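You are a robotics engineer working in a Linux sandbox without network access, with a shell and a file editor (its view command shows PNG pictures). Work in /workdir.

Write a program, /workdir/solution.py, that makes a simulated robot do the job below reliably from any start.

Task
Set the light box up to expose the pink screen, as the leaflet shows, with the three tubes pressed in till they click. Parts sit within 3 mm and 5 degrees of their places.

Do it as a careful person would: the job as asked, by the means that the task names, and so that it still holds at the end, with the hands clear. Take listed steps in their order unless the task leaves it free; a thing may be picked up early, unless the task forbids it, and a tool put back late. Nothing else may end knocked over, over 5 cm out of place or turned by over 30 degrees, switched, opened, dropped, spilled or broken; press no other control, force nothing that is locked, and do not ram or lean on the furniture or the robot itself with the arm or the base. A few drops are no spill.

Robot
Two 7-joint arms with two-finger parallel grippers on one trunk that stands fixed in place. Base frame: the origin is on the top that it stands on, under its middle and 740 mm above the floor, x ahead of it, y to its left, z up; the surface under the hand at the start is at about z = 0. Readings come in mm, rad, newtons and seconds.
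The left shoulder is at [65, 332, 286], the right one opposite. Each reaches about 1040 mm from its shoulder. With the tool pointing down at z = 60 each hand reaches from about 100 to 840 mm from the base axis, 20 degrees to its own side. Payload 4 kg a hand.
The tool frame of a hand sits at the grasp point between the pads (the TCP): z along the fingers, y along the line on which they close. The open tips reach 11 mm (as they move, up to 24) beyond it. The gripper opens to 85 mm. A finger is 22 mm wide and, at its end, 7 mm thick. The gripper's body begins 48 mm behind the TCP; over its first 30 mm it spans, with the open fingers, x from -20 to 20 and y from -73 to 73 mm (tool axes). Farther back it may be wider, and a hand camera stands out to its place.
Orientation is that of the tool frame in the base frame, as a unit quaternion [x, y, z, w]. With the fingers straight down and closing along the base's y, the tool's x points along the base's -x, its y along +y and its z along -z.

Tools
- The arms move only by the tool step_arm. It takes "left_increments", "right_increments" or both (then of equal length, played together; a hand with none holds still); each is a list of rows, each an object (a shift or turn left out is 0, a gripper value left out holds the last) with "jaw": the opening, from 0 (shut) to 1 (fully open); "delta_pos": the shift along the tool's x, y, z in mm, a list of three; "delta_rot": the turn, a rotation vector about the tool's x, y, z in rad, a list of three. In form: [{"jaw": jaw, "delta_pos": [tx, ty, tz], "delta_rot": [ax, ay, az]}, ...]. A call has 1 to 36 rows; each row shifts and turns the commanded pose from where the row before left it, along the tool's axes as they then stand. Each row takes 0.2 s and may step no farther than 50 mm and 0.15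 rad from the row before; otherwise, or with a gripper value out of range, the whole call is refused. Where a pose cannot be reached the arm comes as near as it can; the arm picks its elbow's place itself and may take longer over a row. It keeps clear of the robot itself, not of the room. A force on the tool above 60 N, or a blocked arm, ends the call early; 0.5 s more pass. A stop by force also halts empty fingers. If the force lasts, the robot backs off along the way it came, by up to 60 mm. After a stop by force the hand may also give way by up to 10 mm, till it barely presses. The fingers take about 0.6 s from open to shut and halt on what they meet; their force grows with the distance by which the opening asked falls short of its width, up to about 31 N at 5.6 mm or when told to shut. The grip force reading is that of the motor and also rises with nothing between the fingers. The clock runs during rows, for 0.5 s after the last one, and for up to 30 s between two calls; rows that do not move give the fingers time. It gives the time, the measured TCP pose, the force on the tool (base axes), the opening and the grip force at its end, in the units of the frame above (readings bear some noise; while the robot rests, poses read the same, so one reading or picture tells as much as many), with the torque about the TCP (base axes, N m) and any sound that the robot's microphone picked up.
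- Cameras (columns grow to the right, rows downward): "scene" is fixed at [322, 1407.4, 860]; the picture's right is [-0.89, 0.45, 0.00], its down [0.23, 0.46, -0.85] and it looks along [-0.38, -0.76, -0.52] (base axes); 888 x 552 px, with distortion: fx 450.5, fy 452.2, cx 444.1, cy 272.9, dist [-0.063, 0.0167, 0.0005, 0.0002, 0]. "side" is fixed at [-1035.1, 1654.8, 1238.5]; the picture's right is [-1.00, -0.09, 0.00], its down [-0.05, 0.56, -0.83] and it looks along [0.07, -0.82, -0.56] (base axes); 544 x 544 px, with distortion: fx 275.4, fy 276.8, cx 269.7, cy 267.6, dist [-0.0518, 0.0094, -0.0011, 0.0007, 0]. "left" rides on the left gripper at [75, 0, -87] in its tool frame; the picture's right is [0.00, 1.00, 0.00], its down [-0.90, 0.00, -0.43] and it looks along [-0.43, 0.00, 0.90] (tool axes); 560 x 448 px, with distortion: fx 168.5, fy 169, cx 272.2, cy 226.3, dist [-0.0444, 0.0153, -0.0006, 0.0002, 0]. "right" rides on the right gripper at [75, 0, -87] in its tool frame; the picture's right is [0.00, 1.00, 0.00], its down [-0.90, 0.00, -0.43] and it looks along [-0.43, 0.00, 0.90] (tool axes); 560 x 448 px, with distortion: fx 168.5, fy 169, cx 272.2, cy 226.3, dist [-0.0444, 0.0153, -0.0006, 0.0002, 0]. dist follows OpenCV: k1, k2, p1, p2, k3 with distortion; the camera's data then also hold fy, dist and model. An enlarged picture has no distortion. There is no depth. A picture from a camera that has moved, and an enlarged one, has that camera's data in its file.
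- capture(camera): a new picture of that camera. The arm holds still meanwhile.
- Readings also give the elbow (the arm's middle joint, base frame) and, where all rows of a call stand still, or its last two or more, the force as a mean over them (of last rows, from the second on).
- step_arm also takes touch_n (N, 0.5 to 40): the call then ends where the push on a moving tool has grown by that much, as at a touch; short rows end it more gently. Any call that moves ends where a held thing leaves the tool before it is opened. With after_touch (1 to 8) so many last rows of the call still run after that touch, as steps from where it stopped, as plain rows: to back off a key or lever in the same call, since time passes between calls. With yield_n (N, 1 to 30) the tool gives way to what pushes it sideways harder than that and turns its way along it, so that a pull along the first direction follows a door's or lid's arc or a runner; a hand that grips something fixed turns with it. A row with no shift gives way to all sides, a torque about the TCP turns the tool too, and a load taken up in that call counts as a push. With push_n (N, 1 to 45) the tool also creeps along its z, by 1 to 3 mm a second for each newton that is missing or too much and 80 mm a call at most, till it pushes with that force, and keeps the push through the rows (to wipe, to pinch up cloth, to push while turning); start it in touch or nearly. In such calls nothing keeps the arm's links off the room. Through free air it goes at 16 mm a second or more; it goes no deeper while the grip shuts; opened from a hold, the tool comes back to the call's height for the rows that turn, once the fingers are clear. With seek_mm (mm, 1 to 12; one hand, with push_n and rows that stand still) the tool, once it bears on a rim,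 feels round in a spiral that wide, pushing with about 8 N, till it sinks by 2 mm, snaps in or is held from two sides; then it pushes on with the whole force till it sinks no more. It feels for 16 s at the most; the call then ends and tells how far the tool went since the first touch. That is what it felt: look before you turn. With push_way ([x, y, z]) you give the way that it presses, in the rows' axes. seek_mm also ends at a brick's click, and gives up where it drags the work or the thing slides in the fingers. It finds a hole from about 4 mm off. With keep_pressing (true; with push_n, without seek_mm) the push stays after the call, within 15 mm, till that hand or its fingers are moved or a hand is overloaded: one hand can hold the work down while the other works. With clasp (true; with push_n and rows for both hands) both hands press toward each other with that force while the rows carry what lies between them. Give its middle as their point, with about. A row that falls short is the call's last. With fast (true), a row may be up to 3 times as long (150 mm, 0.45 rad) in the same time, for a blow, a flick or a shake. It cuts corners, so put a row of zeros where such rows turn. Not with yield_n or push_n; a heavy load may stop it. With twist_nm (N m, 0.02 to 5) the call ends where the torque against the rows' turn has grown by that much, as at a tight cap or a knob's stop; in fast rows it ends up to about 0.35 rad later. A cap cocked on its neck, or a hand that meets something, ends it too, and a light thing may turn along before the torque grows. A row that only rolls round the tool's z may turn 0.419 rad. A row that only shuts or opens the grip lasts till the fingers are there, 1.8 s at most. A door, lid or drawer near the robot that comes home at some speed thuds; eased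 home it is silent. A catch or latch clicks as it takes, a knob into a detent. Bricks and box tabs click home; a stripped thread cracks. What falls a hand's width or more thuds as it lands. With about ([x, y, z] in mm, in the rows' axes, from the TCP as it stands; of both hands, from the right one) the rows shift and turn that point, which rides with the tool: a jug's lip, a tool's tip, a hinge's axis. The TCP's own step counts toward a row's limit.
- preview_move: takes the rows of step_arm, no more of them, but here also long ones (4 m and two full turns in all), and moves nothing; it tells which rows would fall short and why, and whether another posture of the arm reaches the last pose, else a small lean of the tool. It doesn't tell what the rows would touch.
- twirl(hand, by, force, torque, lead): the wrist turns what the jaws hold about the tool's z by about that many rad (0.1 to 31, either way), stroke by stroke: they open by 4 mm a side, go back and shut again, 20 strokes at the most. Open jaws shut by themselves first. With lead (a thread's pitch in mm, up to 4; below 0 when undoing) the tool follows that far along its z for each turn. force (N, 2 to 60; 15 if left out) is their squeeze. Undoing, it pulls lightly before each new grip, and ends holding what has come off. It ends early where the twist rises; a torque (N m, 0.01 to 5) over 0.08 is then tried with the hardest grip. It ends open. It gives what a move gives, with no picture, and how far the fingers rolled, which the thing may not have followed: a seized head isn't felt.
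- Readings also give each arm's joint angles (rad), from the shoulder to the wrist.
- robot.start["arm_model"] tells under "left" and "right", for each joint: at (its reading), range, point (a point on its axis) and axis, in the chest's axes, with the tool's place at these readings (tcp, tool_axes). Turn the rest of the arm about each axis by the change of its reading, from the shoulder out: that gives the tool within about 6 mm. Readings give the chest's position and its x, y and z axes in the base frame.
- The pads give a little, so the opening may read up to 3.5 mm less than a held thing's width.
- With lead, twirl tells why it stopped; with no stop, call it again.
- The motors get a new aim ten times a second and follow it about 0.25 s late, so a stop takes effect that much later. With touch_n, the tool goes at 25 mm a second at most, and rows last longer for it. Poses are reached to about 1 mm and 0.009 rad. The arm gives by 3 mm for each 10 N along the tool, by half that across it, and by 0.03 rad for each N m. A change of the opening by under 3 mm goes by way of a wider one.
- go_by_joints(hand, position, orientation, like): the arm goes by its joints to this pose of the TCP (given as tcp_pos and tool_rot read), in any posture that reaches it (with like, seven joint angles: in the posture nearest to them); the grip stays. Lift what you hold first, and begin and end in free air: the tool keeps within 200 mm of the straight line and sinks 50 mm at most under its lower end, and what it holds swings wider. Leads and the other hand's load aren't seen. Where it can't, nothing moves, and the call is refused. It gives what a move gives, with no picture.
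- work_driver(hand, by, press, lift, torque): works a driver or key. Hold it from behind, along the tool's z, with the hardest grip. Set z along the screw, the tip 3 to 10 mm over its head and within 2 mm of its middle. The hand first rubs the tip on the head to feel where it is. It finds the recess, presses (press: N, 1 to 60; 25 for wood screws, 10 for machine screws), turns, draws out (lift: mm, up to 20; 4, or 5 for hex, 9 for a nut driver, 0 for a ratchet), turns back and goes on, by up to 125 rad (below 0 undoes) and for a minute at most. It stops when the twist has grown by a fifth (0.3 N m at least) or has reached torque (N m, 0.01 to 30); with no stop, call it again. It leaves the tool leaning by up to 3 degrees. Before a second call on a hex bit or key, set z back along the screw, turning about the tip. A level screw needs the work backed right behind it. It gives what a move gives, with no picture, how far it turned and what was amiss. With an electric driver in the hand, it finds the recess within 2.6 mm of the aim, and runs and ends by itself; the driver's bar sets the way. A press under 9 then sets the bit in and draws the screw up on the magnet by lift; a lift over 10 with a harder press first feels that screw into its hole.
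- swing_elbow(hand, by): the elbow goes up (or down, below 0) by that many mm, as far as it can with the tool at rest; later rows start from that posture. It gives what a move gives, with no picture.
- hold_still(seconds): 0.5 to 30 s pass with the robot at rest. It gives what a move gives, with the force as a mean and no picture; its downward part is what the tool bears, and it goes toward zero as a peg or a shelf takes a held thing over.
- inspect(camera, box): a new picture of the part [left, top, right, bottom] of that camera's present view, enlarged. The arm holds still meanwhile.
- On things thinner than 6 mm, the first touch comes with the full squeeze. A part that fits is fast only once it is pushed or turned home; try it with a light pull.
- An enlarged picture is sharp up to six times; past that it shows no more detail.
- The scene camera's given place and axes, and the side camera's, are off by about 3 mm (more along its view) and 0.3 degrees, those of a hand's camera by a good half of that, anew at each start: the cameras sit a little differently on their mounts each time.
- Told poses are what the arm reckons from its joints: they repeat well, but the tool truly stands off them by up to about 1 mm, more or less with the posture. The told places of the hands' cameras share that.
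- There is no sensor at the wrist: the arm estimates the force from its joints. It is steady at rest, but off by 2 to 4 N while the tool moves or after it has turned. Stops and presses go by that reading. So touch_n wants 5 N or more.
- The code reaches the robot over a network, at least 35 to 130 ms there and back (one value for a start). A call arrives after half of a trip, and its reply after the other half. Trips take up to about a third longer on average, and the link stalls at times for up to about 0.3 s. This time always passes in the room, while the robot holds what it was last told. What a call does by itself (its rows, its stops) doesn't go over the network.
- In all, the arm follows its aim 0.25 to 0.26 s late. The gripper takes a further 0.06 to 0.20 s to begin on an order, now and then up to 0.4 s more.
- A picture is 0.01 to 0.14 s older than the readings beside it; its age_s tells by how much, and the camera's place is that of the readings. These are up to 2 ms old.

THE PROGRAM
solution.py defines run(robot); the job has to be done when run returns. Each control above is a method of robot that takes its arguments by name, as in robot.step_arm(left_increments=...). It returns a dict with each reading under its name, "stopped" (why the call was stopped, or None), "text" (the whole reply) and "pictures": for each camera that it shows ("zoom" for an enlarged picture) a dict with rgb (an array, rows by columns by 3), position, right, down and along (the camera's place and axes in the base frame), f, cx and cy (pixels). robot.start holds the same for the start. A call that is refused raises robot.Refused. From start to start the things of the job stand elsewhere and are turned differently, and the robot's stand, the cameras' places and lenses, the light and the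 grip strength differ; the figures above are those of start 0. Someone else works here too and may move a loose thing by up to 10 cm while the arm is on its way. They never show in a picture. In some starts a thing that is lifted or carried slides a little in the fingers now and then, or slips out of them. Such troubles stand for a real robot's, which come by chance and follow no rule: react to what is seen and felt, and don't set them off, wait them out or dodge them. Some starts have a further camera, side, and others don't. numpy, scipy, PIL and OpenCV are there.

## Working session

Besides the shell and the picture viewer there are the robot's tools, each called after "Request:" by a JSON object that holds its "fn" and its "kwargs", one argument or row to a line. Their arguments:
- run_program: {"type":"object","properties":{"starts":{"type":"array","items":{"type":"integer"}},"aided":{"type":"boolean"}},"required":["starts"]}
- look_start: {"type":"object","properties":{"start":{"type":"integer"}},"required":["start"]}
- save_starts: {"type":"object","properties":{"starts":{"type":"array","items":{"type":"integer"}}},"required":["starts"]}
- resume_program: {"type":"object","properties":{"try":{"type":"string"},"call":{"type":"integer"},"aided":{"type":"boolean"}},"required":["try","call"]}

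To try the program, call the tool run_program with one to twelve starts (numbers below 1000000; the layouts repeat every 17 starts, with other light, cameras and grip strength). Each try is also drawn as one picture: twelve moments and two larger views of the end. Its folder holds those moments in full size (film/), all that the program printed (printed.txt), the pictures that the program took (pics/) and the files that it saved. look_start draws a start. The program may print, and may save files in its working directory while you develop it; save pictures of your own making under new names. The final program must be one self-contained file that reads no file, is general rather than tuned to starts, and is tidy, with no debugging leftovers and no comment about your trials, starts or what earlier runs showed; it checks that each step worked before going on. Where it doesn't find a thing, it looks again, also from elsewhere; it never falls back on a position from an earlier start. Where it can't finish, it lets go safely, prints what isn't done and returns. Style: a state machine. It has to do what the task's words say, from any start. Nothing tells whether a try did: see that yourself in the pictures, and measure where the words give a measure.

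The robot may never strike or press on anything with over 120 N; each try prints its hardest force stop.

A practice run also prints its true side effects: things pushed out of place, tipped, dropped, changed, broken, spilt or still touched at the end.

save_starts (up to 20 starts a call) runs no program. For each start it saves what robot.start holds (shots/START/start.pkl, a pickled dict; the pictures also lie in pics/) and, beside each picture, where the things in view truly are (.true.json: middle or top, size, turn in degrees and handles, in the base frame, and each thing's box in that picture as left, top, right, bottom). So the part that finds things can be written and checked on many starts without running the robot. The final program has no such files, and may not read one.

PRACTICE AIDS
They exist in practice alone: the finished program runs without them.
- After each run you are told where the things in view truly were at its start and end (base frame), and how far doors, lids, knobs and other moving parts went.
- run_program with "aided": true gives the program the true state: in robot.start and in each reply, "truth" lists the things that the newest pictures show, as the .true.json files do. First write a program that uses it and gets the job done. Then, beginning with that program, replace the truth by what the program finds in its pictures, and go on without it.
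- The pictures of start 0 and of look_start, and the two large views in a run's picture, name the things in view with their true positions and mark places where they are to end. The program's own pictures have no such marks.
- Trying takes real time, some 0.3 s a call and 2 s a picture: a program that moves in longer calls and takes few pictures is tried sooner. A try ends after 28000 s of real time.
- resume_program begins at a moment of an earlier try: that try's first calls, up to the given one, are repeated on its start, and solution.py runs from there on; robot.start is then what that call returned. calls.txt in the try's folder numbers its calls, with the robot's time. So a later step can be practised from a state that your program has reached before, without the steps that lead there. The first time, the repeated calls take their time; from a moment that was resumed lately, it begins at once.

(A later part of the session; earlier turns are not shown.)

```bash
cd /workdir && cat src/p3_vision.py src/p3b_fallen.py
```

```text
# ---------------------------------------------------------------- pictures

NOMINAL_MOUNT = make_pose(np.array([[0, 1, 0], [-0.9025, 0, -0.4307], [-0.4307, 0, 0.9025]]).T, (75.1, 0, -87.5))
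RAY_STEPS = np.array([1.5, 3, 5, 8, 11, 15, 19, 24, 30, 37, 45, 54, 64, 75, 87, 100])


def ramp(values, low, high):
    return np.clip((values - low) / (high - low), 0, 1)


def sample(image, pixels):
    """The image's values at pixel positions of any array shape."""
    flat = pixels.reshape(len(pixels), -1, 2).astype(np.float32)
    values = cv2.remap(image, flat, None, cv2.INTER_LINEAR, borderMode=cv2.BORDER_REPLICATE)
    return values.reshape(pixels.shape[:-1] + image.shape[2:])


class View:
    """A hand camera's picture, with the camera's pose and what the gripper hides."""
    MASK_SCALE, MASK_MIDDLE = 170, 320

    def __init__(self, picture, tool, mount, opening=None):
        self.pose = tool @ mount
        self.eye = self.pose[:3, 3]
        self.rgb = picture["rgb"]
        self.tones = 16 * np.sqrt(self.rgb.astype(np.float32))
        self.focus = np.array([picture["f"], picture.get("fy", picture["f"])])
        self.middle = np.array([picture["cx"], picture["cy"]])
        self.dist = np.zeros(5) if picture.get("dist") is None else picture["dist"]
        self.hidden = np.zeros((2 * self.MASK_MIDDLE,) * 2, np.uint8)
        if opening is not None:
            self.hide(tool, gripper_blocks(opening))

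    def hide(self, pose, blocks):
        """Takes the blocks at that pose out of what the picture shows."""
        covered = np.zeros_like(self.hidden)
        for block in blocks:
            cells = self.MASK_MIDDLE + self.MASK_SCALE * self.slopes(apply(pose, list(itertools.product(*block))))
            cv2.fillConvexPoly(covered, cv2.convexHull(np.rint(cells).astype(np.int32)), 1)
        self.hidden = self.hidden | cv2.dilate(covered, np.ones((5, 5), np.uint8))

    def without(self, things):
        view = copy.copy(self)
        for thing in things:
            view.hide(thing.pose, thing.shape.blocks or [thing.shape.bounds])
        return view

    def slopes(self, points):
        local = apply(inverse(self.pose), points)
        return np.clip(local[..., :2] / np.maximum(local[..., 2:], 1.0), -5, 5)

    def pixels(self, points):
        x, y = np.moveaxis(self.slopes(points), -1, 0)
        k1, k2, p1, p2, k3 = self.dist
        r2 = x * x + y * y
        bend = 1 + r2 * (k1 + r2 * (k2 + r2 * k3))
        bent = np.stack([x * bend + 2 * p1 * x * y + p2 * (r2 + 2 * x * x),
                         y * bend + 2 * p2 * x * y + p1 * (r2 + 2 * y * y)], -1)
        return self.middle + self.focus * bent

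    def shows(self, points, things=()):
        """Which points lie in the picture and behind neither the gripper nor these things."""
        pixels = self.pixels(points)
        shown = ((pixels > 3) & (pixels < np.array(self.rgb.shape[1::-1]) - 4)).all(-1)
        cells = (self.MASK_MIDDLE + self.MASK_SCALE * self.slopes(points)).astype(int).clip(0, len(self.hidden) - 1)
        shown &= self.hidden[cells[..., 1], cells[..., 0]] == 0
        for thing in things:
            if shown.any():
                rays = points[shown, None] + unit(self.eye - points[shown])[:, None] * RAY_STEPS[:, None]
                gaps = thing.distance(rays.reshape(-1, 3), opaque_only=True)
                shown[shown] = gaps.reshape(len(rays), -1).min(1) > -0.2
        return shown

    @cached_property
    def colours(self):
        """For each named colour, how much each pixel has of it, judged against the table's wood."""
        logs = np.log(cv2.GaussianBlur(self.rgb.astype(np.float32), (0, 0), 0.7) + 4)
        tints = np.dstack([logs[..., 0] - logs[..., 1], logs[..., 2] - logs[..., 1], logs.mean(2)])
        wood = tints[(abs(tints[..., 0] - 0.2) < 0.15) & (abs(tints[..., 1] + 0.33) < 0.15)]
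        wood = np.median(wood[wood[:, 2] >= np.median(wood[:, 2])], 0) if len(wood) > 500 else (0.19, -0.33, 4.95)
        red, blue, light = np.moveaxis((tints - wood).astype(np.float32), 2, 0)
        neutral = ramp(blue, 0.08, 0.18) * ramp(blue, 0.55, 0.45) * ramp(red, 0.05, -0.04) * ramp(red, -0.35, -0.28)
        return {"grey": neutral,
                "paper": neutral * ramp(light, -0.35, -0.1),
                "purple": ramp(blue, 0.45, 0.65) * ramp(red, 0.32, 0.24) * ramp(red, -0.2, -0.1),
                "pink": ramp(blue, 0.3, 0.45) * ramp(red, 0.12, 0.28),
                "wood": ramp(abs(blue + 0.03), 0.2, 0.12) * ramp(abs(red - 0.03), 0.15, 0.1) * ramp(light, -0.6, -0.3),
                "brown": ramp(red - blue - light / 3, 0.1, 0.22) * ramp(red, 0.3, 0.2) * ramp(red, 0.0, 0.04),
                "dim": 0.2 + 0.8 * ramp(light, -0.2, -0.8),
                "dark": ramp(light, -0.7, -1.2),
                "light": ramp(light, -0.2, 0.0)}


# ---------------------------------------------------------------- fitting shapes to pictures

def edge_matches(view, thing, others, reach, keep=4):
    """The steps in the picture within reach (mm) of each of the thing's visible edge points.

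    Gives, a row for each: the point, the way across its edge, the steps' offsets that way,
    their strengths, and the width of a pixel there.
    """
    eye = apply(inverse(thing.pose), view.eye)
    edges = thing.shape.edges_from(eye)
    across = np.cross(edges[:, 1], unit(edges[:, 0] - eye))
    usable = (np.linalg.norm(across, axis=1) > 0.3) & view.shows(apply(thing.pose, edges[:, 0]), [thing, *others])
    if not usable.any():
        return np.empty((0, 3)), np.empty((0, 3)), np.empty((0, keep)), np.empty((0, keep)), np.empty(0)
    points, tangents, darker = np.moveaxis(edges[usable], 1, 0)
    across = unit(across[usable])
    pixels, ahead, aside = (view.pixels(apply(thing.pose, points + 0.1 * way)) for way in (0, tangents, across))
    along = unit(ahead - pixels)
    normal = along[:, ::-1] * (1, -1)
    scale = ((aside - pixels) * normal).sum(1) / 0.1
    normal, scale = normal * np.sign(scale)[:, None], np.abs(scale)
    span = int(np.clip(reach * np.median(scale), 3, 45)) + 3
    steps = np.arange(-span, span + 0.1, 0.5)
    strips = (pixels[:, None, None] + normal[:, None, None] * steps[:, None, None]
              + along[:, None, None] * np.array([-1.5, 0, 1.5])[:, None])
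    slope = 2 * gaussian_filter1d(sample(view.tones, strips).mean(2), 1.5, axis=1, order=1)
    brightening = slope.mean(2)
    size = np.sqrt(brightening ** 2 + 4 * ((slope - brightening[..., None]) ** 2).mean(2))
    size *= brightening * np.sign((darker * across).sum(1))[:, None] <= 0
    before, at, after = size[:, 3:-5], size[:, 4:-4], size[:, 5:-3]
    peaks = np.where((at > before) & (at >= after), at, 0)
    offsets = steps[4:-4] + 0.25 * (before - after) / np.minimum(before - 2 * at + after, -1e-6)
    best = np.argsort(-peaks, 1)[:, :keep]
    peaks, offsets = (np.take_along_axis(values, best, 1) for values in (peaks, offsets))
    return points, across, offsets.clip(-span, span) / scale[:, None], peaks ** 2 / (peaks ** 2 + 4.0 ** 2), 1 / scale


def fit(thing, views, spread, others=(), slack=0.2, pivot=np.eye(4)):
    """The thing at the pose near its own at which its edges lie best on those in the views.

    spread holds the expected errors of the pose (3 in mm, 3 in degrees) along and about the axes
    of pivot, a frame given in the thing's own; slack (mm) is how far the views may disagree.
    The score is the share of edge points found.
    """
    spread = np.r_[spread[:3], np.radians(spread[3:])] + 1e-4
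    lever = np.abs(apply(inverse(pivot), thing.shape.edges[:, 0])).max()
    reach = 2 * np.hypot(spread[:3].max(), 0.7 * lever * spread[3:].max())
    pose, score = thing.pose, 0.0
    for reach, tries in ((reach, 40), (reach / 3, 8), (0, 1)):
        found = [edge_matches(view, Thing(thing.shape, pose), others, reach + 2 * slack) for view in views]
        points, across, offsets, strength, pixel = (np.concatenate(parts) for parts in zip(*found))
        if len(points) < 15:
            return Thing(thing.shape, thing.pose, 0.0)
        across = across @ pivot[:3, :3]
        motion = np.hstack([across, np.cross(apply(inverse(pivot), points), across)])
        now, first = pose @ pivot, thing.pose @ pivot
        drift = np.r_[apply(inverse(now), first[:3, 3]), rotation_between(now, first)]
        changes = np.random.default_rng(0).normal(size=(tries, 6)) * spread * (1 if tries > 8 else 0.3)
        changes[0] = 0
        noise = np.hypot(0.5 * pixel, slack)
        for blur in reach / 5 * 0.7 ** np.arange(10):
            width = np.hypot(noise, blur)
            misses = offsets - (changes @ motion.T)[..., None]
            likely = strength * np.exp(-0.5 * (misses / width[:, None]) ** 2)
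            weights = 0.25 * likely / (likely.sum(2, keepdims=True) + 0.15) / noise[:, None] ** 2
            normal = (motion.T * weights.sum(2)[:, None]) @ motion + np.diag(spread ** -2)
            pull = (weights * offsets).sum(2) @ motion + drift / spread ** 2
            changes = np.linalg.solve(normal, pull[..., None])[..., 0]
        merit = 0.25 * np.log(likely.max(2) + 0.15).sum(1) - 0.5 * (((changes - drift) / spread) ** 2).sum(1)
        best = merit.argmax()
        pose = now @ shift(*changes[best, :3]) @ turn(changes[best, 3:], 1.0) @ inverse(pivot)
        score = likely[best].max(1).mean()
    return Thing(thing.shape, pose, score)


def colour_match(thing, views, others=()):
    """How well the thing's spots have their colours in the views (0 to 1)."""
    shares = []
    for colour, points, wanted in thing.shape.spots:
        points = apply(thing.pose, points)
        values = [sample(view.colours[colour], view.pixels(points[shown])) for view in views
                  for shown in [view.shows(points, [thing, *others])] if shown.any()]
        share = np.concatenate(values).mean() if values else 0.3
        shares.append(0.1 + 0.9 * (share if wanted else 1 - share))
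    return float(np.exp(np.log(shares).mean()))


def calibrate_mount(pictures):
    """Where a camera sits on its hand, from the outline of the open gripper in its pictures."""
    views = [View(picture, np.eye(4), NOMINAL_MOUNT) for picture in pictures]
    fingers = fit(Thing(FINGERS, np.eye(4)), views, (1.5, 1.5, 2.2, 0.15, 0.15, 0.15), slack=0.08)
    return inverse(fingers.pose) @ NOMINAL_MOUNT if fingers.score > 0.3 else NOMINAL_MOUNT


# ---------------------------------------------------------------- searching

CELL = 2.5
TABLE_AREA = ((-60, 760), (-720, 820))


def features(view, points, colours):
    """What the view shows at a grid of points: the edges' doubled directions, and these colours."""
    pixels = view.pixels(points)
    tones = cv2.GaussianBlur(sample(view.tones, pixels), (0, 0), 0.6)
    dx, dy = np.gradient(tones, axis=(0, 1))
    doubled = np.dstack([(dx * dx - dy * dy).mean(2), (2 * dx * dy).mean(2)])
    doubled /= np.linalg.norm(doubled, axis=2, keepdims=True) + 6.0 ** 2
    return np.dstack([doubled] + [sample(view.colours[name], pixels) for name in colours])


def plan_view(views, area, height, colours):
    """The views' features merged into one map from straight above."""
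    xs, ys = (np.arange(low, high, CELL) for low, high in area)
    points = np.stack(np.meshgrid(xs, ys, [height], indexing="ij"), -1)[:, :, 0]
    layers, total = 0, 1e-4
    for view in views:
        weight = (view.shows(points) * unit(view.eye - points)[..., 2].clip(0) ** 6)[..., None]
        layers, total = layers + weight * features(view, points, colours), total + weight
    return cv2.GaussianBlur((layers / total).astype(np.float32), (0, 0), 0.8)


def stencil(shape, yaw):
    """What plan_view holds around the shape when it lies at that yaw."""
    edges = shape.edges_from(1000 * Z)
    edges = edges[(abs(edges[:, 0, 2] - shape.top) < 11.5) & (abs(edges[:, 1, 2]) < 0.5)]
    angles = 2 * (np.arctan2(edges[:, 1, 1], edges[:, 1, 0]) + yaw)
    marks = [(edges[:, 0], 0, -np.cos(angles) / len(edges)), (edges[:, 0], 1, -np.sin(angles) / len(edges))]
    marks += [(points, 2 + shape.colours.index(colour), (2 if wanted else -2) / len(points) / len(shape.spots))
              for colour, points, wanted in shape.spots]
    half = int(max(np.hypot(*points[:, :2].T).max() for points, _, _ in marks) / CELL) + 2
    cells = np.zeros((2 + len(shape.colours), 2 * half + 1, 2 * half + 1), np.float32)
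    for points, layer, weights in marks:
        rows, columns = np.rint(half + apply(turn(Z, yaw), points)[:, :2] / CELL).astype(int).T
        np.add.at(cells[layer], (rows, columns), weights)
    return cells


def likely_poses(shape, views, area, level, count):
    """The best few poses of the shape, lying flat with its origin at that level."""
    layers = np.moveaxis(plan_view(views, area, level + shape.top, shape.colours), 2, 0).copy()
    match = np.array([sum(cv2.filter2D(layer, -1, cells, borderType=cv2.BORDER_CONSTANT)
                          for layer, cells in zip(layers, stencil(shape, yaw))) for yaw in shape.turns])
    best, poses = match.max(0), []
    for _ in range(count):
        row, column = np.unravel_index(best.argmax(), best.shape)
        yaw = shape.turns[match[:, row, column].argmax()]
        poses.append(shift(area[0][0] + row * CELL, area[1][0] + column * CELL, level) @ turn(Z, yaw))
        cv2.circle(best, (int(column), int(row)), 6 if shape in (TUBE, RING, LYING_RING) else 12, -1.0, -1)
    return poses


def outline(thing):
    return apply(thing.pose, thing.shape.edges[:, 0])


def best_views(thing, views, others, count=3):
    """The views that show the thing most fully and from nearest."""
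    points = outline(thing)[::3]
    worth = [view.shows(points, others).mean() / np.linalg.norm(view.eye - thing.position) ** 2 for view in views]
    return [views[i] for i in np.argsort(worth)[::-1][:count] if worth[i] > 0]


def confirm(thing, views, spread, others=()):
    """The thing fitted to the best of the views and scored by its edges and colours."""
    views = best_views(thing, views, others)
    if not views:
        return Thing(thing.shape, thing.pose, 0.0)
    fits = []
    for leeway in (1, 0.3):           # a wide fit may catch on a neighbour's edges, as the colours then show
        fitted = fit(thing, views, np.multiply(spread, leeway), others, slack=0.6 if len(views) > 1 else 0.25)
        shown = min(max(view.shows(points, others).mean() for view in views)
                    for points in (outline(fitted), apply(fitted.pose, thing.shape.spots[0][1])))
        match = colour_match(fitted, views, others)
        fits.append(Thing(thing.shape, fitted.pose, fitted.score * match * ramp(shown, 0, 0.4)))
        if match > 0.8:
            break
    return max(fits, key=lambda fitted: fitted.score)


# ---------------------------------------------------------------- searching for a part that lies askew

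def cells_of(points):
    """The cells of the table under the points."""
    return tuple(((points[..., axis] - low) / CELL).astype(np.int32).clip(0, int((high - low) / CELL) - 1)
                 for axis, (low, high) in enumerate(TABLE_AREA))


def relief(things):
    """The height of these things over the table, by cells."""
    heights = np.zeros([int((high - low) / CELL) for low, high in TABLE_AREA], np.float32)
    for thing in things:
        points = apply(thing.pose, thing.shape.filling)
        np.maximum.at(heights, cells_of(points), points[:, 2])
    return cv2.morphologyEx(heights, cv2.MORPH_CLOSE, np.ones((3, 3)))


def placed(points, poses):
    """The points at each of many poses."""
    poses = poses.astype(np.float32)
    return points.astype(np.float32) @ poses[:, :3, :3].transpose(0, 2, 1) + poses[:, None, :3, 3]


def nudged(poses, shifts, turns):
    """Many poses, each shifted and turned on its spot."""
    poses = poses.copy()
    poses[:, :3, :3] = Rotation.from_rotvec(turns).as_matrix() @ poses[:, :3, :3]
    poses[:, :3, 3] += shifts
    return poses


def settled(shape, poses, heights):
    """The poses of the shape's middle after it has sunk onto that relief and tipped to rest."""
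    points = shape.supports - shape.middle
    size = np.linalg.norm(points, axis=1).max()
    for tip in np.r_[np.full(5, 0.2), 0.15 * 0.8 ** np.arange(11), 0]:
        world = placed(points, poses)
        gaps = world[..., 2] - heights[cells_of(world)]
        least = gaps.min(1, keepdims=True)
        bearing = np.exp(np.maximum((least - gaps) / np.float32(0.3 + 0.15 * tip * size), -30))
        levers = (bearing[:, None] @ world)[:, 0] / bearing.sum(1, keepdims=True) - poses[:, :3, 3]
        poses = nudged(poses, -least * Z, tip * unit(np.cross(levers, Z)))
    return poses


def feature_map(view, colours):
    """The view's features without distortion, and as a last layer where it shows anything."""
    slopes = (np.mgrid[:len(view.hidden), :len(view.hidden)].T - view.MASK_MIDDLE) / view.MASK_SCALE
    points = apply(view.pose, 100 * np.dstack([slopes, np.ones(slopes.shape[:2])]))
    shown = view.shows(points)[..., None]
    return np.dstack([features(view, points, colours) * shown, shown]).astype(np.float32)


def likeness(shape, poses, views, maps):
    """How much the views' feature maps look like the shape with its middle at each of the poses."""
    def some(points, count):
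        return points[np.linspace(0, len(points) - 1, min(count, len(points))).astype(int)]

    def cells(points, local):
        seen = placed(points - shape.middle, local)
        return View.MASK_MIDDLE + View.MASK_SCALE * seen[..., :2] / np.maximum(seen[..., 2:], 1)

    edges = some(shape.edges_from(1000 * Z), 80)
    sums, shown = np.zeros((2, 1 + len(shape.spots), len(poses)))
    for view, layers in zip(views, maps):
        local = inverse(view.pose) @ poses
        at = cells(edges[:, 0], local)
        u, v = np.moveaxis(unit(cells(edges[:, 0] + edges[:, 1], local) - at), -1, 0)
        values = sample(layers, at)
        sums[0] += ((u * u - v * v) * values[..., 0] - 2 * u * v * values[..., 1]).mean(1)
        shown[0] += values[..., -1].mean(1)
        for row, (colour, points, wanted) in enumerate(shape.spots, 1):
            values = sample(layers, cells(some(points, 12), local)).mean(1)
            share = values[:, 2 + shape.colours.index(colour)]
            sums[row] += share if wanted else values[:, -1] - share
            shown[row] += values[:, -1]
    shares = sums / (shown + 0.5)
    return shares[0] + 0.5 * np.exp(np.log(0.05 + shares[1:].clip(0)).mean(0))


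def fallen_poses(shape, views, place, others, count=10):
    """The best few poses of a part that may have fallen onto or against the other things near a place."""
    random = np.random.default_rng()
    around = grid(*[(middle - 100, middle + 100) for middle in place[:2]], (30, 30), step=40)
    views = sorted(views, key=lambda view: np.linalg.norm(view.eye - place) / (0.1 + view.shows(around).mean()))[:4]
    heights, sharp = relief(others), [feature_map(view, shape.colours) for view in views]
    seeds, maps = [], [cv2.GaussianBlur(layers, (0, 0), 2.0) for layers in sharp]
    for batch, scatter in enumerate(np.geomspace(50, 220, 50)):
        poses = nudged(np.tile(shift(*place), (2000, 1, 1)), random.normal(0, scatter, (2000, 3)) * (1, 1, 0),
                       random.normal(0, 1.5 * (shape is PAD and batch % 2), (2000, 3)))
        poses = settled(shape, nudged(poses, 0, random.uniform(0, 2 * np.pi, (2000, 1)) * Z), heights)
        seeds += list(poses[likeness(shape, poses, views, maps).argsort()[-6:]])
    poses = np.array(seeds)
    for blur, step in ((2.0, 5), (2.0, 4), (1.5, 3), (1.5, 2.5), (1.0, 2), (1.0, 1.5), (0.7, 1), (0.7, 0.7)):
        maps = [cv2.GaussianBlur(layers, (0, 0), blur) for layers in sharp]
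        changes = random.normal(0, step, (len(poses), 40, 6)) * (np.arange(40) > 0)[:, None]
        tried = nudged(poses.repeat(40, 0), changes.reshape(-1, 6)[:, :3],
                       changes.reshape(-1, 6)[:, 3:] / shape.bounds[0, 1])
        scores = likeness(shape, tried, views, maps).reshape(-1, 40)
        poses = tried.reshape(-1, 40, 4, 4)[np.arange(len(poses)), scores.argmax(1)]
    best = []
    for pose in poses[np.argsort(-scores.max(1))]:
        if all(gap_between(pose, other)[0] > 6 for other in best) and len(best) < count:
            best.append(pose)
    return [pose @ shift(*-shape.middle) for pose in best]
```

```bash
cd /workdir && cat dev/tail.py dev/drops.py dev/build.sh dev/sum.py dev/lib.py; cat /tmp/t5.py; ls runs | tail -20; python dev/sum.py 022
```

```text
# ======== DEV ONLY
import pickle as _pk, time as _time, sys as _sys
np.set_printoptions(suppress=True,precision=1,linewidth=200)
_LOG=open('log.txt','w'); _T0=_time.process_time(); _JOB=[None]; _NV=[0]; _FITS=[]
def _log(*a): print(*a,file=_LOG,flush=True)
def _d(t): return f'{t.shape.name} {t.position} yaw {np.degrees(yaw_of(t.pose)):.1f} tilt {np.degrees(tilt_of(t.pose) if t.shape is not TUBE else np.arcsin(t.pose[2,0])):.1f} sc {t.score:.2f}'
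_vi=View.__init__
def _v(self,picture,tool,mount,opening=None):
    _vi(self,picture,tool,mount,opening); self.id=None
    if opening is not None:
        self.id=_NV[0]; _NV[0]+=1; p=dict(picture); p['rgb']=cv2.imencode('.png',p['rgb'])[1]; _pk.dump((p,tool,mount,opening),open(f'v{self.id:03d}.pkl','wb'))
View.__init__=_v
_fit=fit
def fit(thing,views,spread,others=(),**kw):
    r=_fit(thing,views,spread,others,**kw); who=_sys._getframe(1).f_code.co_name
    if who not in('confirm','calibrate_mount'):
        who=who.replace('<genexpr>','held').replace('<listcomp>','pins')
        dd=inverse(thing.pose)@r.pose
        _log(f'   fit#{len(_FITS)} {who} v{[v.id for v in views]}',_d(r),'d',dd[:3,3],np.degrees(rotation_between(thing.pose,r.pose)))
        _rec(thing,r,views,spread,others)
    return r
def _nm(sh): return 'tube board' if sh is TUBE_BOARD else 'pad board' if sh is PAD_BOARD else sh.name
def _rec(a,r,views,spread,others):
    _FITS.append((_nm(a.shape),a.pose.copy(),r.pose.copy(),[v.id for v in views],spread,[(_nm(o.shape),o.pose.copy()) for o in others])); _pk.dump(_FITS,open('fits.pkl','wb'))
_search=search
def search(shape,views,area,others,levels,guesses=(),**k):
    if not views: return []
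    r=_search(shape,views,area,others,levels,guesses,**k)
    _log(f'   search#{len(_FITS)} {_nm(shape)} v{views[0].id}-{views[-1].id}:',' | '.join(_d(t)[len(shape.name):] for t in r[:SOUGHT[shape].count+1]))
    g=Thing(shape,guesses[0] if len(guesses) else np.eye(4)); _rec(g,r[0] if r else g,views,SOUGHT[shape].spread,others); return r
_call=Arm.call
def _c(self,control,**kw):
    r=_call(self,control,**kw)
    if control!='hold_still' or 'heard' in self.reply['text']:
        rows=kw.get(self.hand+'_increments',[]); q=self.reading('joint angles')
        _log(f"  {self.reply['t']:.1f} {self.hand[0]} {control[:4]} {len(rows)}{'J' if rows and 'jaw' in rows[0] else ''}{' T%g'%kw['touch_n'] if 'touch_n' in kw else ''} {self.reading('tcp_pos')} F{self.reading('contact_force')} w{self.width} G{self.reading('grip_force'):.0f} q3={q[2]:.1f} q7={q[6]:.1f} e{self.reading('elbow')[2]:.0f}",('TOUCH' if 'as much as was asked' in (r or '') else (r or '')[:200]),*[l for l in self.reply['text'].splitlines() if l.startswith('heard')])
    return r
Arm.call=_c
def _wrap(n):
    f=getattr(Job,n)
    def g(self):
        _log(f'== {n} {self.part.shape.name if self.part else ""} cpu {_time.process_time()-_T0:.0f}')
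        try: r=f(self)
        except Trouble as e: _log('!! TROUBLE',e); raise
        if n=='choose' and self.plan and r:
            p=self.plan; z=p.grip.pose[:3,2]; _log('   plan',_d(self.part),p.hand,f'cost {p.cost:.1f} at',p.grip.pose[:3,3]+24*z,f'lean {np.degrees(np.arccos(-z[2])):.0f} open {p.grip.opening}','staging' if self.staging else '',p.goal[:3,3])
        if n in('seat','check') and self.plan: _log('   misfit',np.round(misfit(self.part.shape,self.part.pose,self.plan.goal),2))
        return r
    g.__name__=n; setattr(Job,n,g)
for _n in 'survey choose push approach grip carry put_down align seat release check recover finish press sight_pins withdraw look_around'.split():
    if hasattr(Job,_n): _wrap(_n)
_TRUE={}
_ask=Arm.ask
def _a(self,control,**kw):
    r=_ask(self,control,**kw)
    if control=='capture' and r.get('truth'):
        t=r['truth']; t=t['things'] if isinstance(t,dict) else t
        for x in t: _TRUE.setdefault(x['name'],{})[tuple(x['centre'])]=x
    return r
Arm.ask=_a
_sv=Job.survey
def _s(self):
    _TRUE.clear()
    try: return _sv(self)
    finally:
        key={'tube':'lamp tube','film glass':'framed film glass','screen':'coated screen','pad':'pressure pad','ring':'ring weight'}[self.step.shape.name]
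        if _TRUE: _log('   TRUE',[(x['centre'],x['yaw'],x['tilt']) for x in _TRUE.get(key,{}).values()])
        _log('   BELIEF',[(apply(t.pose,t.shape.bounds.mean(1)).round().tolist(),round(np.degrees(yaw_of(t.pose))),round(np.degrees(tilt_of(t.pose))),round(float(t.score),2)) for t in self.all_of(self.step.shape) if t not in self.seated])
        _pk.dump(([(_nm(t.shape),t.pose,t.score,self.seated.get(t)) for t in self.things],self.step.shape.name),open(f'world{self.surveys:02d}.pkl','wb'))
_s.__name__='survey'; Job.survey=_s

# ======== DEV ONLY: forced drops
_DROP={'row':None,'done':[]}; _RNG=[None]
_carry_to=Job.carry_to
def _ct(self,goal,height):
    arm=self.arm; sh=self.part.shape
    if _RNG[0] is None: _RNG[0]=np.random.default_rng(int(abs(np.array(arm.robot.start['left_tcp_pos'])).sum()*10)+_SALT)
    if _sys._getframe(1).f_code.co_name=='carry' and not self.staging and _DROP['done'].count(sh.name)<_NDROP.get(sh.name,0):
        poses=route(arm.hand,arm.pose,self.tool_over(goal,height),arm.width,self.others(self.part),self.held)
        if poses:
            box=self.stack[0]
            def out(p):
                c=apply(inverse(box.pose)@p@self.held.pose,sh.middle); return max(abs(c[0])-120,abs(c[1])-85)
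            o=np.array([out(p) for p in poses]); w=0.15+((o<50)&(o>-45)); w[:1]=0
            k=_RNG[0].choice(len(poses),p=w/w.sum()); _DROP['done'].append(sh.name)
            arm.follow(poses[:max(k-8,1)])
            aims=[arm.aim]+poses[max(k-8,1):k+2]
            rows=[{"delta_pos":apply(inverse(a),b[:3,3]).tolist(),"delta_rot":rotation_between(a,b).tolist()} for a,b in zip(aims,aims[1:])]
            rows=[r for r in rows if np.linalg.norm(r['delta_pos'])<49 and np.linalg.norm(r['delta_rot'])<0.149] or [{}]
            rows[max(len(rows)-3,0)]['jaw']=min((arm.width+16)/85,1)
            arm.call('step_arm',**{arm.hand+'_increments':rows}); arm.aim=arm.pose
            raise Trouble(f'FORCED DROP {sh.name} out={o[k]:.0f}')
    return _carry_to(self,goal,height)
Job.carry_to=_ct
#!/bin/bash
# build.sh [final | drops SALT "{'tube':2,...}"]
cd /workdir
if [ "$1" = final ]; then cat src/p*.py > solution.py
elif [ "$1" = drops ]; then (cat src/p*.py dev/tail.py; echo "_SALT=$2; _NDROP=$3"; cat dev/drops.py) > solution.py
else cat src/p*.py dev/tail.py > solution.py; fi
python -c "import ast;ast.parse(open('solution.py').read())" && wc -l solution.py
"""sum.py RUN : one-line digests of each start's log"""
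import sys,glob,re
for d in sorted(glob.glob(f'/workdir/runs/{sys.argv[1]}_start*'),key=lambda d:int(d.split('start')[-1])):
    L=open(d+'/log.txt').read().splitlines(); out=[]
    e=min([int(m) for l in L for m in re.findall(r' e(\d+)',l)] or [0])
    F=max([max(abs(float(x)) for x in m.split(',')) for l in L for m in re.findall(r'F\[([^\]]*)\]',l)] or [0])
    st=[l.split()[1] for l in L if l.startswith('==')]
    print(d.split('/')[-1],f'elbow>={e} F<={F}',{k:st.count(k) for k in ('survey','choose','push','put_down','align','press')},L[-1].split()[0])
    for i,l in enumerate(L):
        if 'TROUBLE' in l or 'stopped' in l or ('heard' in l and not re.search('heard: (snap|pop)$',l)): print('    ',i+1,l.strip()[:200])
import sys,glob,pickle,time
sys.path.insert(0,'/workdir/dev')
from data import *
for _f in sorted(glob.glob('/workdir/src/p*.py')): exec(compile(open(_f).read(),_f,'exec'))
NAMES={'light box':BOX,'lamp tube':TUBE,'framed film glass':GLASS,'coated screen':SCREEN,'pressure pad':PAD,'ring weight':RING,'tube board':TUBE_BOARD,'pad board':PAD_BOARD,'light box leaflet':LEAFLET}
def toolof(p):
    h=p['hand']; st=p['state']
    return make_pose(Rotation.from_quat(st[h+'_tool_rot']).as_matrix(),st[h+'_tcp_pos'])
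def survey_views(s):
    ps=survey(s); M={h:calibrate_mount([p for p in ps if p['hand']==h]) for h in HANDS}
    return [View(p,toolof(p),M[p['hand']],p['state'][p['hand']+'_width']) for p in ps],M
def true_things(T):
    out=[]
    for t in T:
        sh=NAMES.get(t['name'])
        if sh is None: continue
        c=np.array(t['centre'],float)
        if sh is not TUBE: c[2]-=np.ceil(t['size'][2]/2)
        th=Thing(sh,shift(*c)@turn(Z,np.radians(t['yaw']))); th.t=t; out.append(th)
    return out
def draw(view,things,others=(),scale=2,img=None):
    im=cv2.resize(view.rgb[:,:,::-1],None,fx=scale,fy=scale,interpolation=cv2.INTER_CUBIC) if img is None else img
    for th in things:
        e=th.shape.edges_from(apply(inverse(th.pose),view.eye)); P=apply(th.pose,e[:,0]); ok=view.shows(P,[*things,*others])
        for u in view.pixels(P[ok]): cv2.circle(im,tuple(np.rint(((u+0.5)*scale-0.5)*16).astype(int).tolist()),14,(0,255,0),-1,cv2.LINE_AA,4)
    return im
def desc(th): return f'{th.shape.name} {th.position.round(1)} yaw {np.degrees(yaw_of(th.pose)):.1f} tilt {np.degrees(tilt_of(th.pose)):.1f} sc {th.score:.2f}'
def closeups(s,key,run='009'):
    d=f'/workdir/runs/{run}_start{s}/'
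    allw=[pickle.load(open(f,'rb')) for f in sorted(glob.glob(d+'cl_*.pkl'))]
    M={h:calibrate_mount([p for p in allw if p['hand']==h][:8]) for h in HANDS}
    ps=[pickle.load(open(f,'rb')) for f in sorted(glob.glob(d+f'clz_{key}_*.pkl'))+sorted(glob.glob(f'/workdir/runs/010_start{s}/clz_{key}_*.pkl'))]
    return [View(p,toolof(p),M[p['hand']],85) for p in ps]
def detect_all(views):
    SP={BOX:(3,3,1.5,0.5,0.5,2),TUBE:(3,3,4,0,4,3),GLASS:(3,3,4,1.5,1.5,2),SCREEN:(3,3,4,2,2,2),PAD:(3,3,4,3,3,3),RING:(3,3,4,10,10,0),TUBE_BOARD:(4,4,.5,.1,.1,2),PAD_BOARD:(4,4,.5,.1,.1,2),LEAFLET:(8,8,.5,.1,.1,2)}
    return SP
def world(s):
    f=f'/tmp/world{s}.pkl'
    if not os.path.exists(f):
        views,M=survey_views(s); SP=detect_all(views); out=[]
        for t in true_things(truth(s)):
            k=confirm(t,views,SP[t.shape]); p=k.pose
            if t.shape is TUBE: p=rolled_upright(p); p[2,3]=max(p[2,3],8)
            else:
                if t.t['tilt']==0: p=t.pose
            out.append((t.t['name'],p))
        pickle.dump(out,open(f,'wb'))
    return [Thing(NAMES[n],p) for n,p in pickle.load(open(f,'rb'))]+[Thing(STAND,np.eye(4))]
import sys; sys.path.insert(0,'/workdir/dev')
from lib import *
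np.set_printoptions(suppress=True)
def gd(g):
    p=g.pose; z=p[:3,2]; return f'at{(p[:3,3]+z*24).round().astype(int).tolist()} lean{np.degrees(np.arccos(-z[2])):.0f} o{g.opening-g.width:.0f}'
for s in range(17):
    W=world(s); box=[t for t in W if t.shape is BOX][0]; line=f'{s:2d} '
    G={TUBE:[box.pose@shift(0,44,30)],GLASS:[box.pose@shift(z=52)],SCREEN:[box.pose@shift(z=57)],PAD:[box.pose@shift(z=58)],RING:[box.pose@shift(38,0,86)]}
    for sh in G:
        for t in [t for t in W if t.shape is sh]:
            t0=time.time(); o=[x for x in W if x is not t]
            goals=[(0,p) for g in G[sh] for p in alike_poses(sh,g)]
            pl=plan_move(t,goals,o)
            if pl is None or pl.cost>1.6:
                line+=f'\n     {sh.name}{t.position[:2].round()} '+(f'{pl.hand[0]} c{pl.cost:.1f} {gd(pl.grip)}' if pl else 'NONE')+f' {time.time()-t0:.1f}s'
                if pl is None:
                    p2=plan_move(t,[(0,shift(300,y,300 if 0 else 100)@turn(Z,a)) for y in(-100,100) for a in np.arange(0,6.2,.8)],o); line+=' any: '+(f'{p2.hand[0]} c{p2.cost:.1f} {gd(p2.grip)}' if p2 else 'NONE')
            else: line+=f'{pl.hand[0]}{pl.cost:.1f} '
            if sh is not TUBE and sh is not RING: t.pose=G[sh][0]
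    print(line,flush=True)
019_start1
019_start10
019_start13
019_start2
019_start6
019_start7
020_start10
020_start11
020_start12
020_start2
020_start8
020_start9
021_start2
021_start9
022_start10
022_start12
022_start14
022_start15
022_start16
022_start9
022_start9 elbow>=532 F<=13.9 {'survey': 2, 'choose': 10, 'push': 0, 'put_down': 0, 'align': 8, 'press': 2} 621.4
     81 !! TROUBLE the right hand fell 90 mm and 0 degrees short
022_start10 elbow>=505 F<=15.1 {'survey': 1, 'choose': 11, 'push': 2, 'put_down': 0, 'align': 8, 'press': 2} 684.5
022_start12 elbow>=441 F<=14.9 {'survey': 3, 'choose': 11, 'push': 0, 'put_down': 0, 'align': 8, 'press': 2} 732.2
     32 !! TROUBLE the tube is not in sight
     169 !! TROUBLE the fingers met something 21 mm before their place
022_start14 elbow>=421 F<=11.6 {'survey': 1, 'choose': 10, 'push': 0, 'put_down': 0, 'align': 8, 'press': 3} 579.5
022_start15 elbow>=542 F<=14.8 {'survey': 2, 'choose': 14, 'push': 0, 'put_down': 0, 'align': 9, 'press': 3} 663.4
     148 !! TROUBLE go_by_joints was refused: it found no way there; nothing moved
022_start16 elbow>=408 F<=13.1 {'survey': 3, 'choose': 12, 'push': 0, 'put_down': 0, 'align': 8, 'press': 2} 759.8
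     135 !! TROUBLE go_by_joints was refused: it found no way there; nothing moved
     166 !! TROUBLE go_by_joints was refused: it found no way there; nothing moved
```

```bash
cd /workdir && sed -n 66,84p runs/022_start9/log.txt | cut -c1-220; echo ----; sed -n 155,172p runs/022_start12/log.txt | cut -c1-220; echo ---; sed -n 136,150p runs/022_start15/log.txt | cut -c1-220; echo ---; sed -n 126,136p runs/022_start16/log.txt | cut -c1-220;  sed -n 158,190p runs/022_start16/log.txt | cut -c1-220
```

```text
  146.6 r step 2J [361.2, 164.2, 48.1] F[-0.5, 1.1, -1.3] w24.0 G0 q3=-0.4 q7=0.3 e535 
== check tube cpu 22
  148.0 r step 4 [361.2, 164.3, 72.8] F[0.3, 0.9, -0.8] w24.0 G0 q3=-0.5 q7=0.3 e547 
  149.0 r step 2 [360.8, 162.8, 118.5] F[-0.1, 0.4, 0.1] w24.0 G0 q3=-0.5 q7=0.3 e567 
  150.6 r step 2J [360.7, 163.0, 118.4] F[0.0, 0.1, 0.1] w85.2 G0 q3=-0.5 q7=0.3 e567 
   fit#22 check v[16, 17] light box [361.3 164.9  -0.8] yaw -90.0 tilt 0.1 sc 0.82 d [ 0.1  0.2 -0.5] [0.  0.1 0.1]
   fit#23 check v[16, 17] tube [361.3 164.5  28.2] yaw -89.9 tilt 0.4 sc 0.71 d [ 0.7  0.2 -0.7] [ 0.  0. -0.]
   misfit [0.7 1.6 0.3]
== choose tube cpu 22
   plan tube [247.3 414.2  15.1] yaw 90.0 tilt -0.0 sc 0.62 right cost 2.6 at [ 0.6 -0.  -3. ] lean 12 open 31  [405.3 165.   29.3]
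== approach tube cpu 23
  154.4 r step 2J [360.8, 162.9, 118.3] F[0.2, 0.3, 0.2] w30.9 G0 q3=-0.5 q7=0.3 e567 
  156.2 r step 6 [361.3, 159.7, 250.8] F[-0.2, 1.9, -2.9] w30.9 G0 q3=-0.5 q7=0.3 e604 
  158.5 r go_b 0 [192.4, 364.7, 250.2] F[0.0, -0.5, -2.5] w30.9 G0 q3=-0.0 q7=0.2 e547 
  159.3 r step 4 [191.5, 366.0, 241.3] F[-0.3, 0.0, -2.5] w30.9 G0 q3=-0.0 q7=0.2 e546 
!! TROUBLE the right hand fell 90 mm and 0 degrees short
== recover tube cpu 23
  161.9 r step 4 [192.8, 361.3, 264.7] F[0.2, 0.8, -2.5] w30.9 G0 q3=-0.0 q7=0.2 e552 
  162.9 r step 2 [192.1, 351.3, 309.3] F[0.1, 1.4, -0.8] w30.9 G0 q3=-0.0 q7=0.2 e558 
----
   plan tube [195.2 334.2  14.6] yaw 8.2 tilt 5.7 sc 0.66 right cost 1.2 at [-0.   0.  -5.2] lean 0 open 31  [316.1 -35.   30.1]
== approach tube cpu 66
  303.7 r step 2J [404.7, -48.6, 116.7] F[2.4, 0.4, 0.6] w30.8 G0 q3=0.4 q7=-1.9 e644 
  305.5 r step 6 [405.1, -55.7, 250.8] F[2.1, 0.2, -0.6] w30.8 G0 q3=0.4 q7=-2.0 e679 
  308.5 r go_b 0 [179.7, 276.9, 249.6] F[-0.1, 0.3, 1.3] w30.8 G0 q3=0.0 q7=-1.3 e584 
  310.0 r step 4 [190.1, 277.6, 153.4] F[0.8, 1.0, 0.7] w30.8 G0 q3=0.0 q7=-1.3 e566 
   search#51 tube v39-39:  [194.3 334.8  12.1] yaw 8.6 tilt 3.5 sc 0.74
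  313.4 r step 6 [189.0, 333.4, 77.8] F[1.2, -0.4, -0.1] w30.8 G0 q3=0.0 q7=-1.3 e489 
   search#52 tube v40-41:  [194.2 334.   13.2] yaw 7.9 tilt 4.5 sc 0.74
   search#53 tube v39-41:  [194.4 334.1  14.3] yaw 7.9 tilt 5.4 sc 0.74
== grip tube cpu 69
  317.6 r step 1 [190.3, 333.6, 65.6] F[0.7, 1.9, -0.1] w30.8 G0 q3=0.0 q7=-1.3 e483 
  318.3 r step 1 [190.2, 333.5, 65.5] F[0.9, 2.3, 0.1] w30.8 G0 q3=0.0 q7=-1.3 e483 
  321.1 r step 11 T6 [190.6, 333.7, 53.5] F[-1.9, -1.7, -0.2] w30.8 G0 q3=0.0 q7=-1.3 e478 
!! TROUBLE the fingers met something 21 mm before their place
== recover tube cpu 69
  323.5 r step 4 [188.1, 333.5, 77.2] F[-3.6, -1.1, -0.2] w30.8 G0 q3=0.0 q7=-1.3 e488 
  324.4 r step 2 [184.9, 332.7, 121.2] F[0.0, -0.4, -1.9] w30.8 G0 q3=0.0 q7=-1.3 e504 
---
== approach tube cpu 31
  209.8 l step 6 [252.0, 380.4, 110.7] F[0.7, 3.5, 1.4] w31.2 G0 q3=-0.0 q7=-0.4 e628 
   search#41 tube v31-31:  [147.  319.1   9.4] yaw 74.6 tilt 1.7 sc 0.46
  213.5 l step 6 [175.3, 357.7, 62.9] F[1.1, 2.6, 1.0] w31.2 G0 q3=-0.0 q7=-0.3 e607 
   search#42 tube v32-33:  [155.4 332.8   9. ] yaw 76.1 tilt 0.4 sc 0.67
== choose tube cpu 33
   plan tube [155.4 332.8   9. ] yaw 76.1 tilt 0.4 sc 0.62 right cost 8.9 at [38.   0.6 -2.7] lean 12 open 31  [316.5 165.   29.6]
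== approach tube cpu 34
  219.1 l step 10 [262.5, 498.7, 251.1] F[0.2, 2.0, 0.2] w31.2 G0 q3=0.1 q7=-0.4 e656 
  225.1 l go_b 0 [79.8, 545.3, 340.3] F[0.7, -0.6, -0.3] w31.2 G0 q3=0.1 q7=1.5 e696 
  226.7 r step 2J [80.0, -545.1, 339.8] F[2.6, -1.2, 0.0] w31.7 G0 q3=0.1 q7=1.4 e696 
  232.8 r go_b 0 [369.9, -200.0, 329.7] F[1.7, 0.2, 1.2] w31.7 G0 q3=-0.0 q7=-0.4 e706 
!! TROUBLE go_by_joints was refused: it found no way there; nothing moved
== recover tube cpu 34
  235.2 r step 4 [369.9, -200.1, 353.9] F[1.9, -0.7, 1.1] w31.7 G0 q3=-0.0 q7=-0.4 e706 
---
   fit#37 check v[26, 27] light box [360.8  15.3  -0.8] yaw -89.9 tilt 0.2 sc 0.79 d [ 0.1 -0.3 -0.2] [-0.   0.  -0.1]
   fit#38 check v[26, 27] tube [404.8  16.8  30.7] yaw 90.4 tilt 0.3 sc 0.75 d [-0.   0.1 -0.6] [0.  0.6 0.3]
   misfit [1.2 1.5 0.4]
== choose tube cpu 25
   plan tube [173.5 343.6   7.6] yaw 105.0 tilt 0.3 sc 0.61 right cost 6.6 at [24.1  0.1 -0.4] lean 17 open 31  [316.9  15.3  29.4]
== approach tube cpu 26
  198.1 r step 2J [405.8, 15.8, 119.4] F[1.7, 3.5, -0.8] w30.9 G0 q3=1.0 q7=1.4 e577 
  199.9 r step 6 [406.6, 16.4, 250.9] F[0.4, 1.6, -0.5] w30.9 G0 q3=1.1 q7=1.3 e620 
  205.5 r go_b 0 [369.6, -200.3, 329.6] F[-0.4, 4.2, 1.2] w30.9 G0 q3=0.1 q7=-0.4 e706 
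!! TROUBLE go_by_joints was refused: it found no way there; nothing moved
== recover tube cpu 26
   search#47 pad board v28-35:  [ 361.9 -274.5   -0.1] yaw -88.3 tilt 0.0 sc 0.48 |  [355.5 342.   -0.1] yaw -89.4 tilt 0.0 sc 0.36
   BELIEF [([173.0, 344.0, 8.0], 105, 1, 0.64)]
== choose tube cpu 44
   plan tube [173.3 343.6   8. ] yaw 104.9 tilt 0.5 sc 0.64 right cost 7.0 at [24.1  0.1 -0.4] lean 17 open 31  [317.6  14.5  30. ]
== approach tube cpu 45
  291.0 l go_b 0 [80.1, 544.8, 339.6] F[0.5, -4.0, -1.4] w85.3 G0 q3=0.1 q7=1.4 e695 
  292.5 r step 2J [80.5, -544.9, 339.8] F[2.9, 2.0, -1.4] w30.9 G0 q3=0.1 q7=1.5 e696 
  298.7 r go_b 0 [369.9, -200.0, 329.9] F[1.4, 3.1, 0.9] w30.9 G0 q3=-0.2 q7=-0.4 e706 
!! TROUBLE go_by_joints was refused: it found no way there; nothing moved
== recover tube cpu 45
  301.2 r step 4 [370.1, -200.0, 354.2] F[2.1, 3.3, 0.4] w30.9 G0 q3=-0.2 q7=-0.4 e706 
  302.2 r step 2 [369.6, -200.2, 400.8] F[2.1, 2.1, -0.9] w30.9 G0 q3=-0.1 q7=-0.4 e706 
== survey tube cpu 45
  304.0 r step 2J [369.7, -200.1, 400.4] F[2.1, 1.5, -0.4] w85.3 G0 q3=-0.1 q7=-0.4 e706 
  310.4 r go_b 0 [419.5, 40.1, 289.5] F[1.7, 1.2, 2.1] w85.3 G0 q3=0.0 q7=-2.4 e653 
  313.3 r go_b 0 [419.7, -160.3, 289.8] F[1.3, 3.2, 0.1] w85.3 G0 q3=0.0 q7=-2.0 e695 
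  316.7 r go_b 0 [420.1, -360.3, 289.5] F[1.0, 2.2, 0.6] w85.3 G0 q3=0.1 q7=-1.5 e702 
  320.7 r go_b 0 [329.9, -70.2, 289.4] F[2.6, 2.2, 1.8] w85.3 G0 q3=-0.0 q7=-0.8 e699 
  329.1 r go_b 0 [79.9, -545.1, 340.1] F[4.2, 1.7, 0.0] w85.3 G0 q3=0.1 q7=1.5 e695 
  340.9 l go_b 0 [420.4, -40.0, 289.8] F[0.3, -1.4, -0.2] w85.3 G0 q3=0.0 q7=-2.4 e652 
  343.8 l go_b 0 [419.9, 160.2, 290.8] F[-0.6, -3.3, -1.4] w85.3 G0 q3=0.0 q7=-2.0 e695 
  347.2 l go_b 0 [419.8, 360.3, 290.2] F[0.0, -4.2, -0.5] w85.3 G0 q3=0.0 q7=-1.5 e702 
  351.2 l go_b 0 [330.2, 69.8, 290.1] F[2.9, -2.4, -0.9] w85.3 G0 q3=-0.0 q7=-0.8 e699 
   search#48 light box v36-43:  [361.6  15.   -0.5] yaw -89.9 tilt 0.1 sc 0.71
   search#49 leaflet v36-43:  [644.1   8.3   0. ] yaw -91.1 tilt 0.0 sc 0.52
   search#50 film glass v36-43:  [402.5 313.5   8.5] yaw -89.7 tilt 0.1 sc 0.78
   search#51 screen v36-43:  [ 435.5 -308.2    8.4] yaw 80.5 tilt 0.5 sc 0.78
   search#52 pad v36-43:  [197.2 -87.7   6.6] yaw 87.7 tilt 2.4 sc 0.52
   search#53 tube v36-43:  [173.2 343.9   7.6] yaw 105.3 tilt 0.3 sc 0.64
   search#54 ring v36-43:  [ 204.4 -270.8    8. ] yaw -0.2 tilt 24.4 sc 0.75 |  [ 292.8 -394.6    9.4] yaw -0.0 tilt 0.1 sc 0.75 |  [287.8  57.1   1.5] yaw 0.0 tilt 2.9 sc 0.29
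   search#55 tube board v36-43:  [356.1 337.7  -0.3] yaw -89.3 tilt 0.0 sc 0.51 |  [ 362.7 -278.5   -0.2] yaw -88.6 tilt 0.0 sc 0.43
   search#56 pad board v36-43:  [ 362.5 -275.8    0. ] yaw -88.3 tilt 0.0 sc 0.55 |  [356.1 342.5  -0.3] yaw -89.3 tilt 0.0 sc 0.39
   BELIEF [([173.0, 344.0, 8.0], 105, 0, 0.64)]
```

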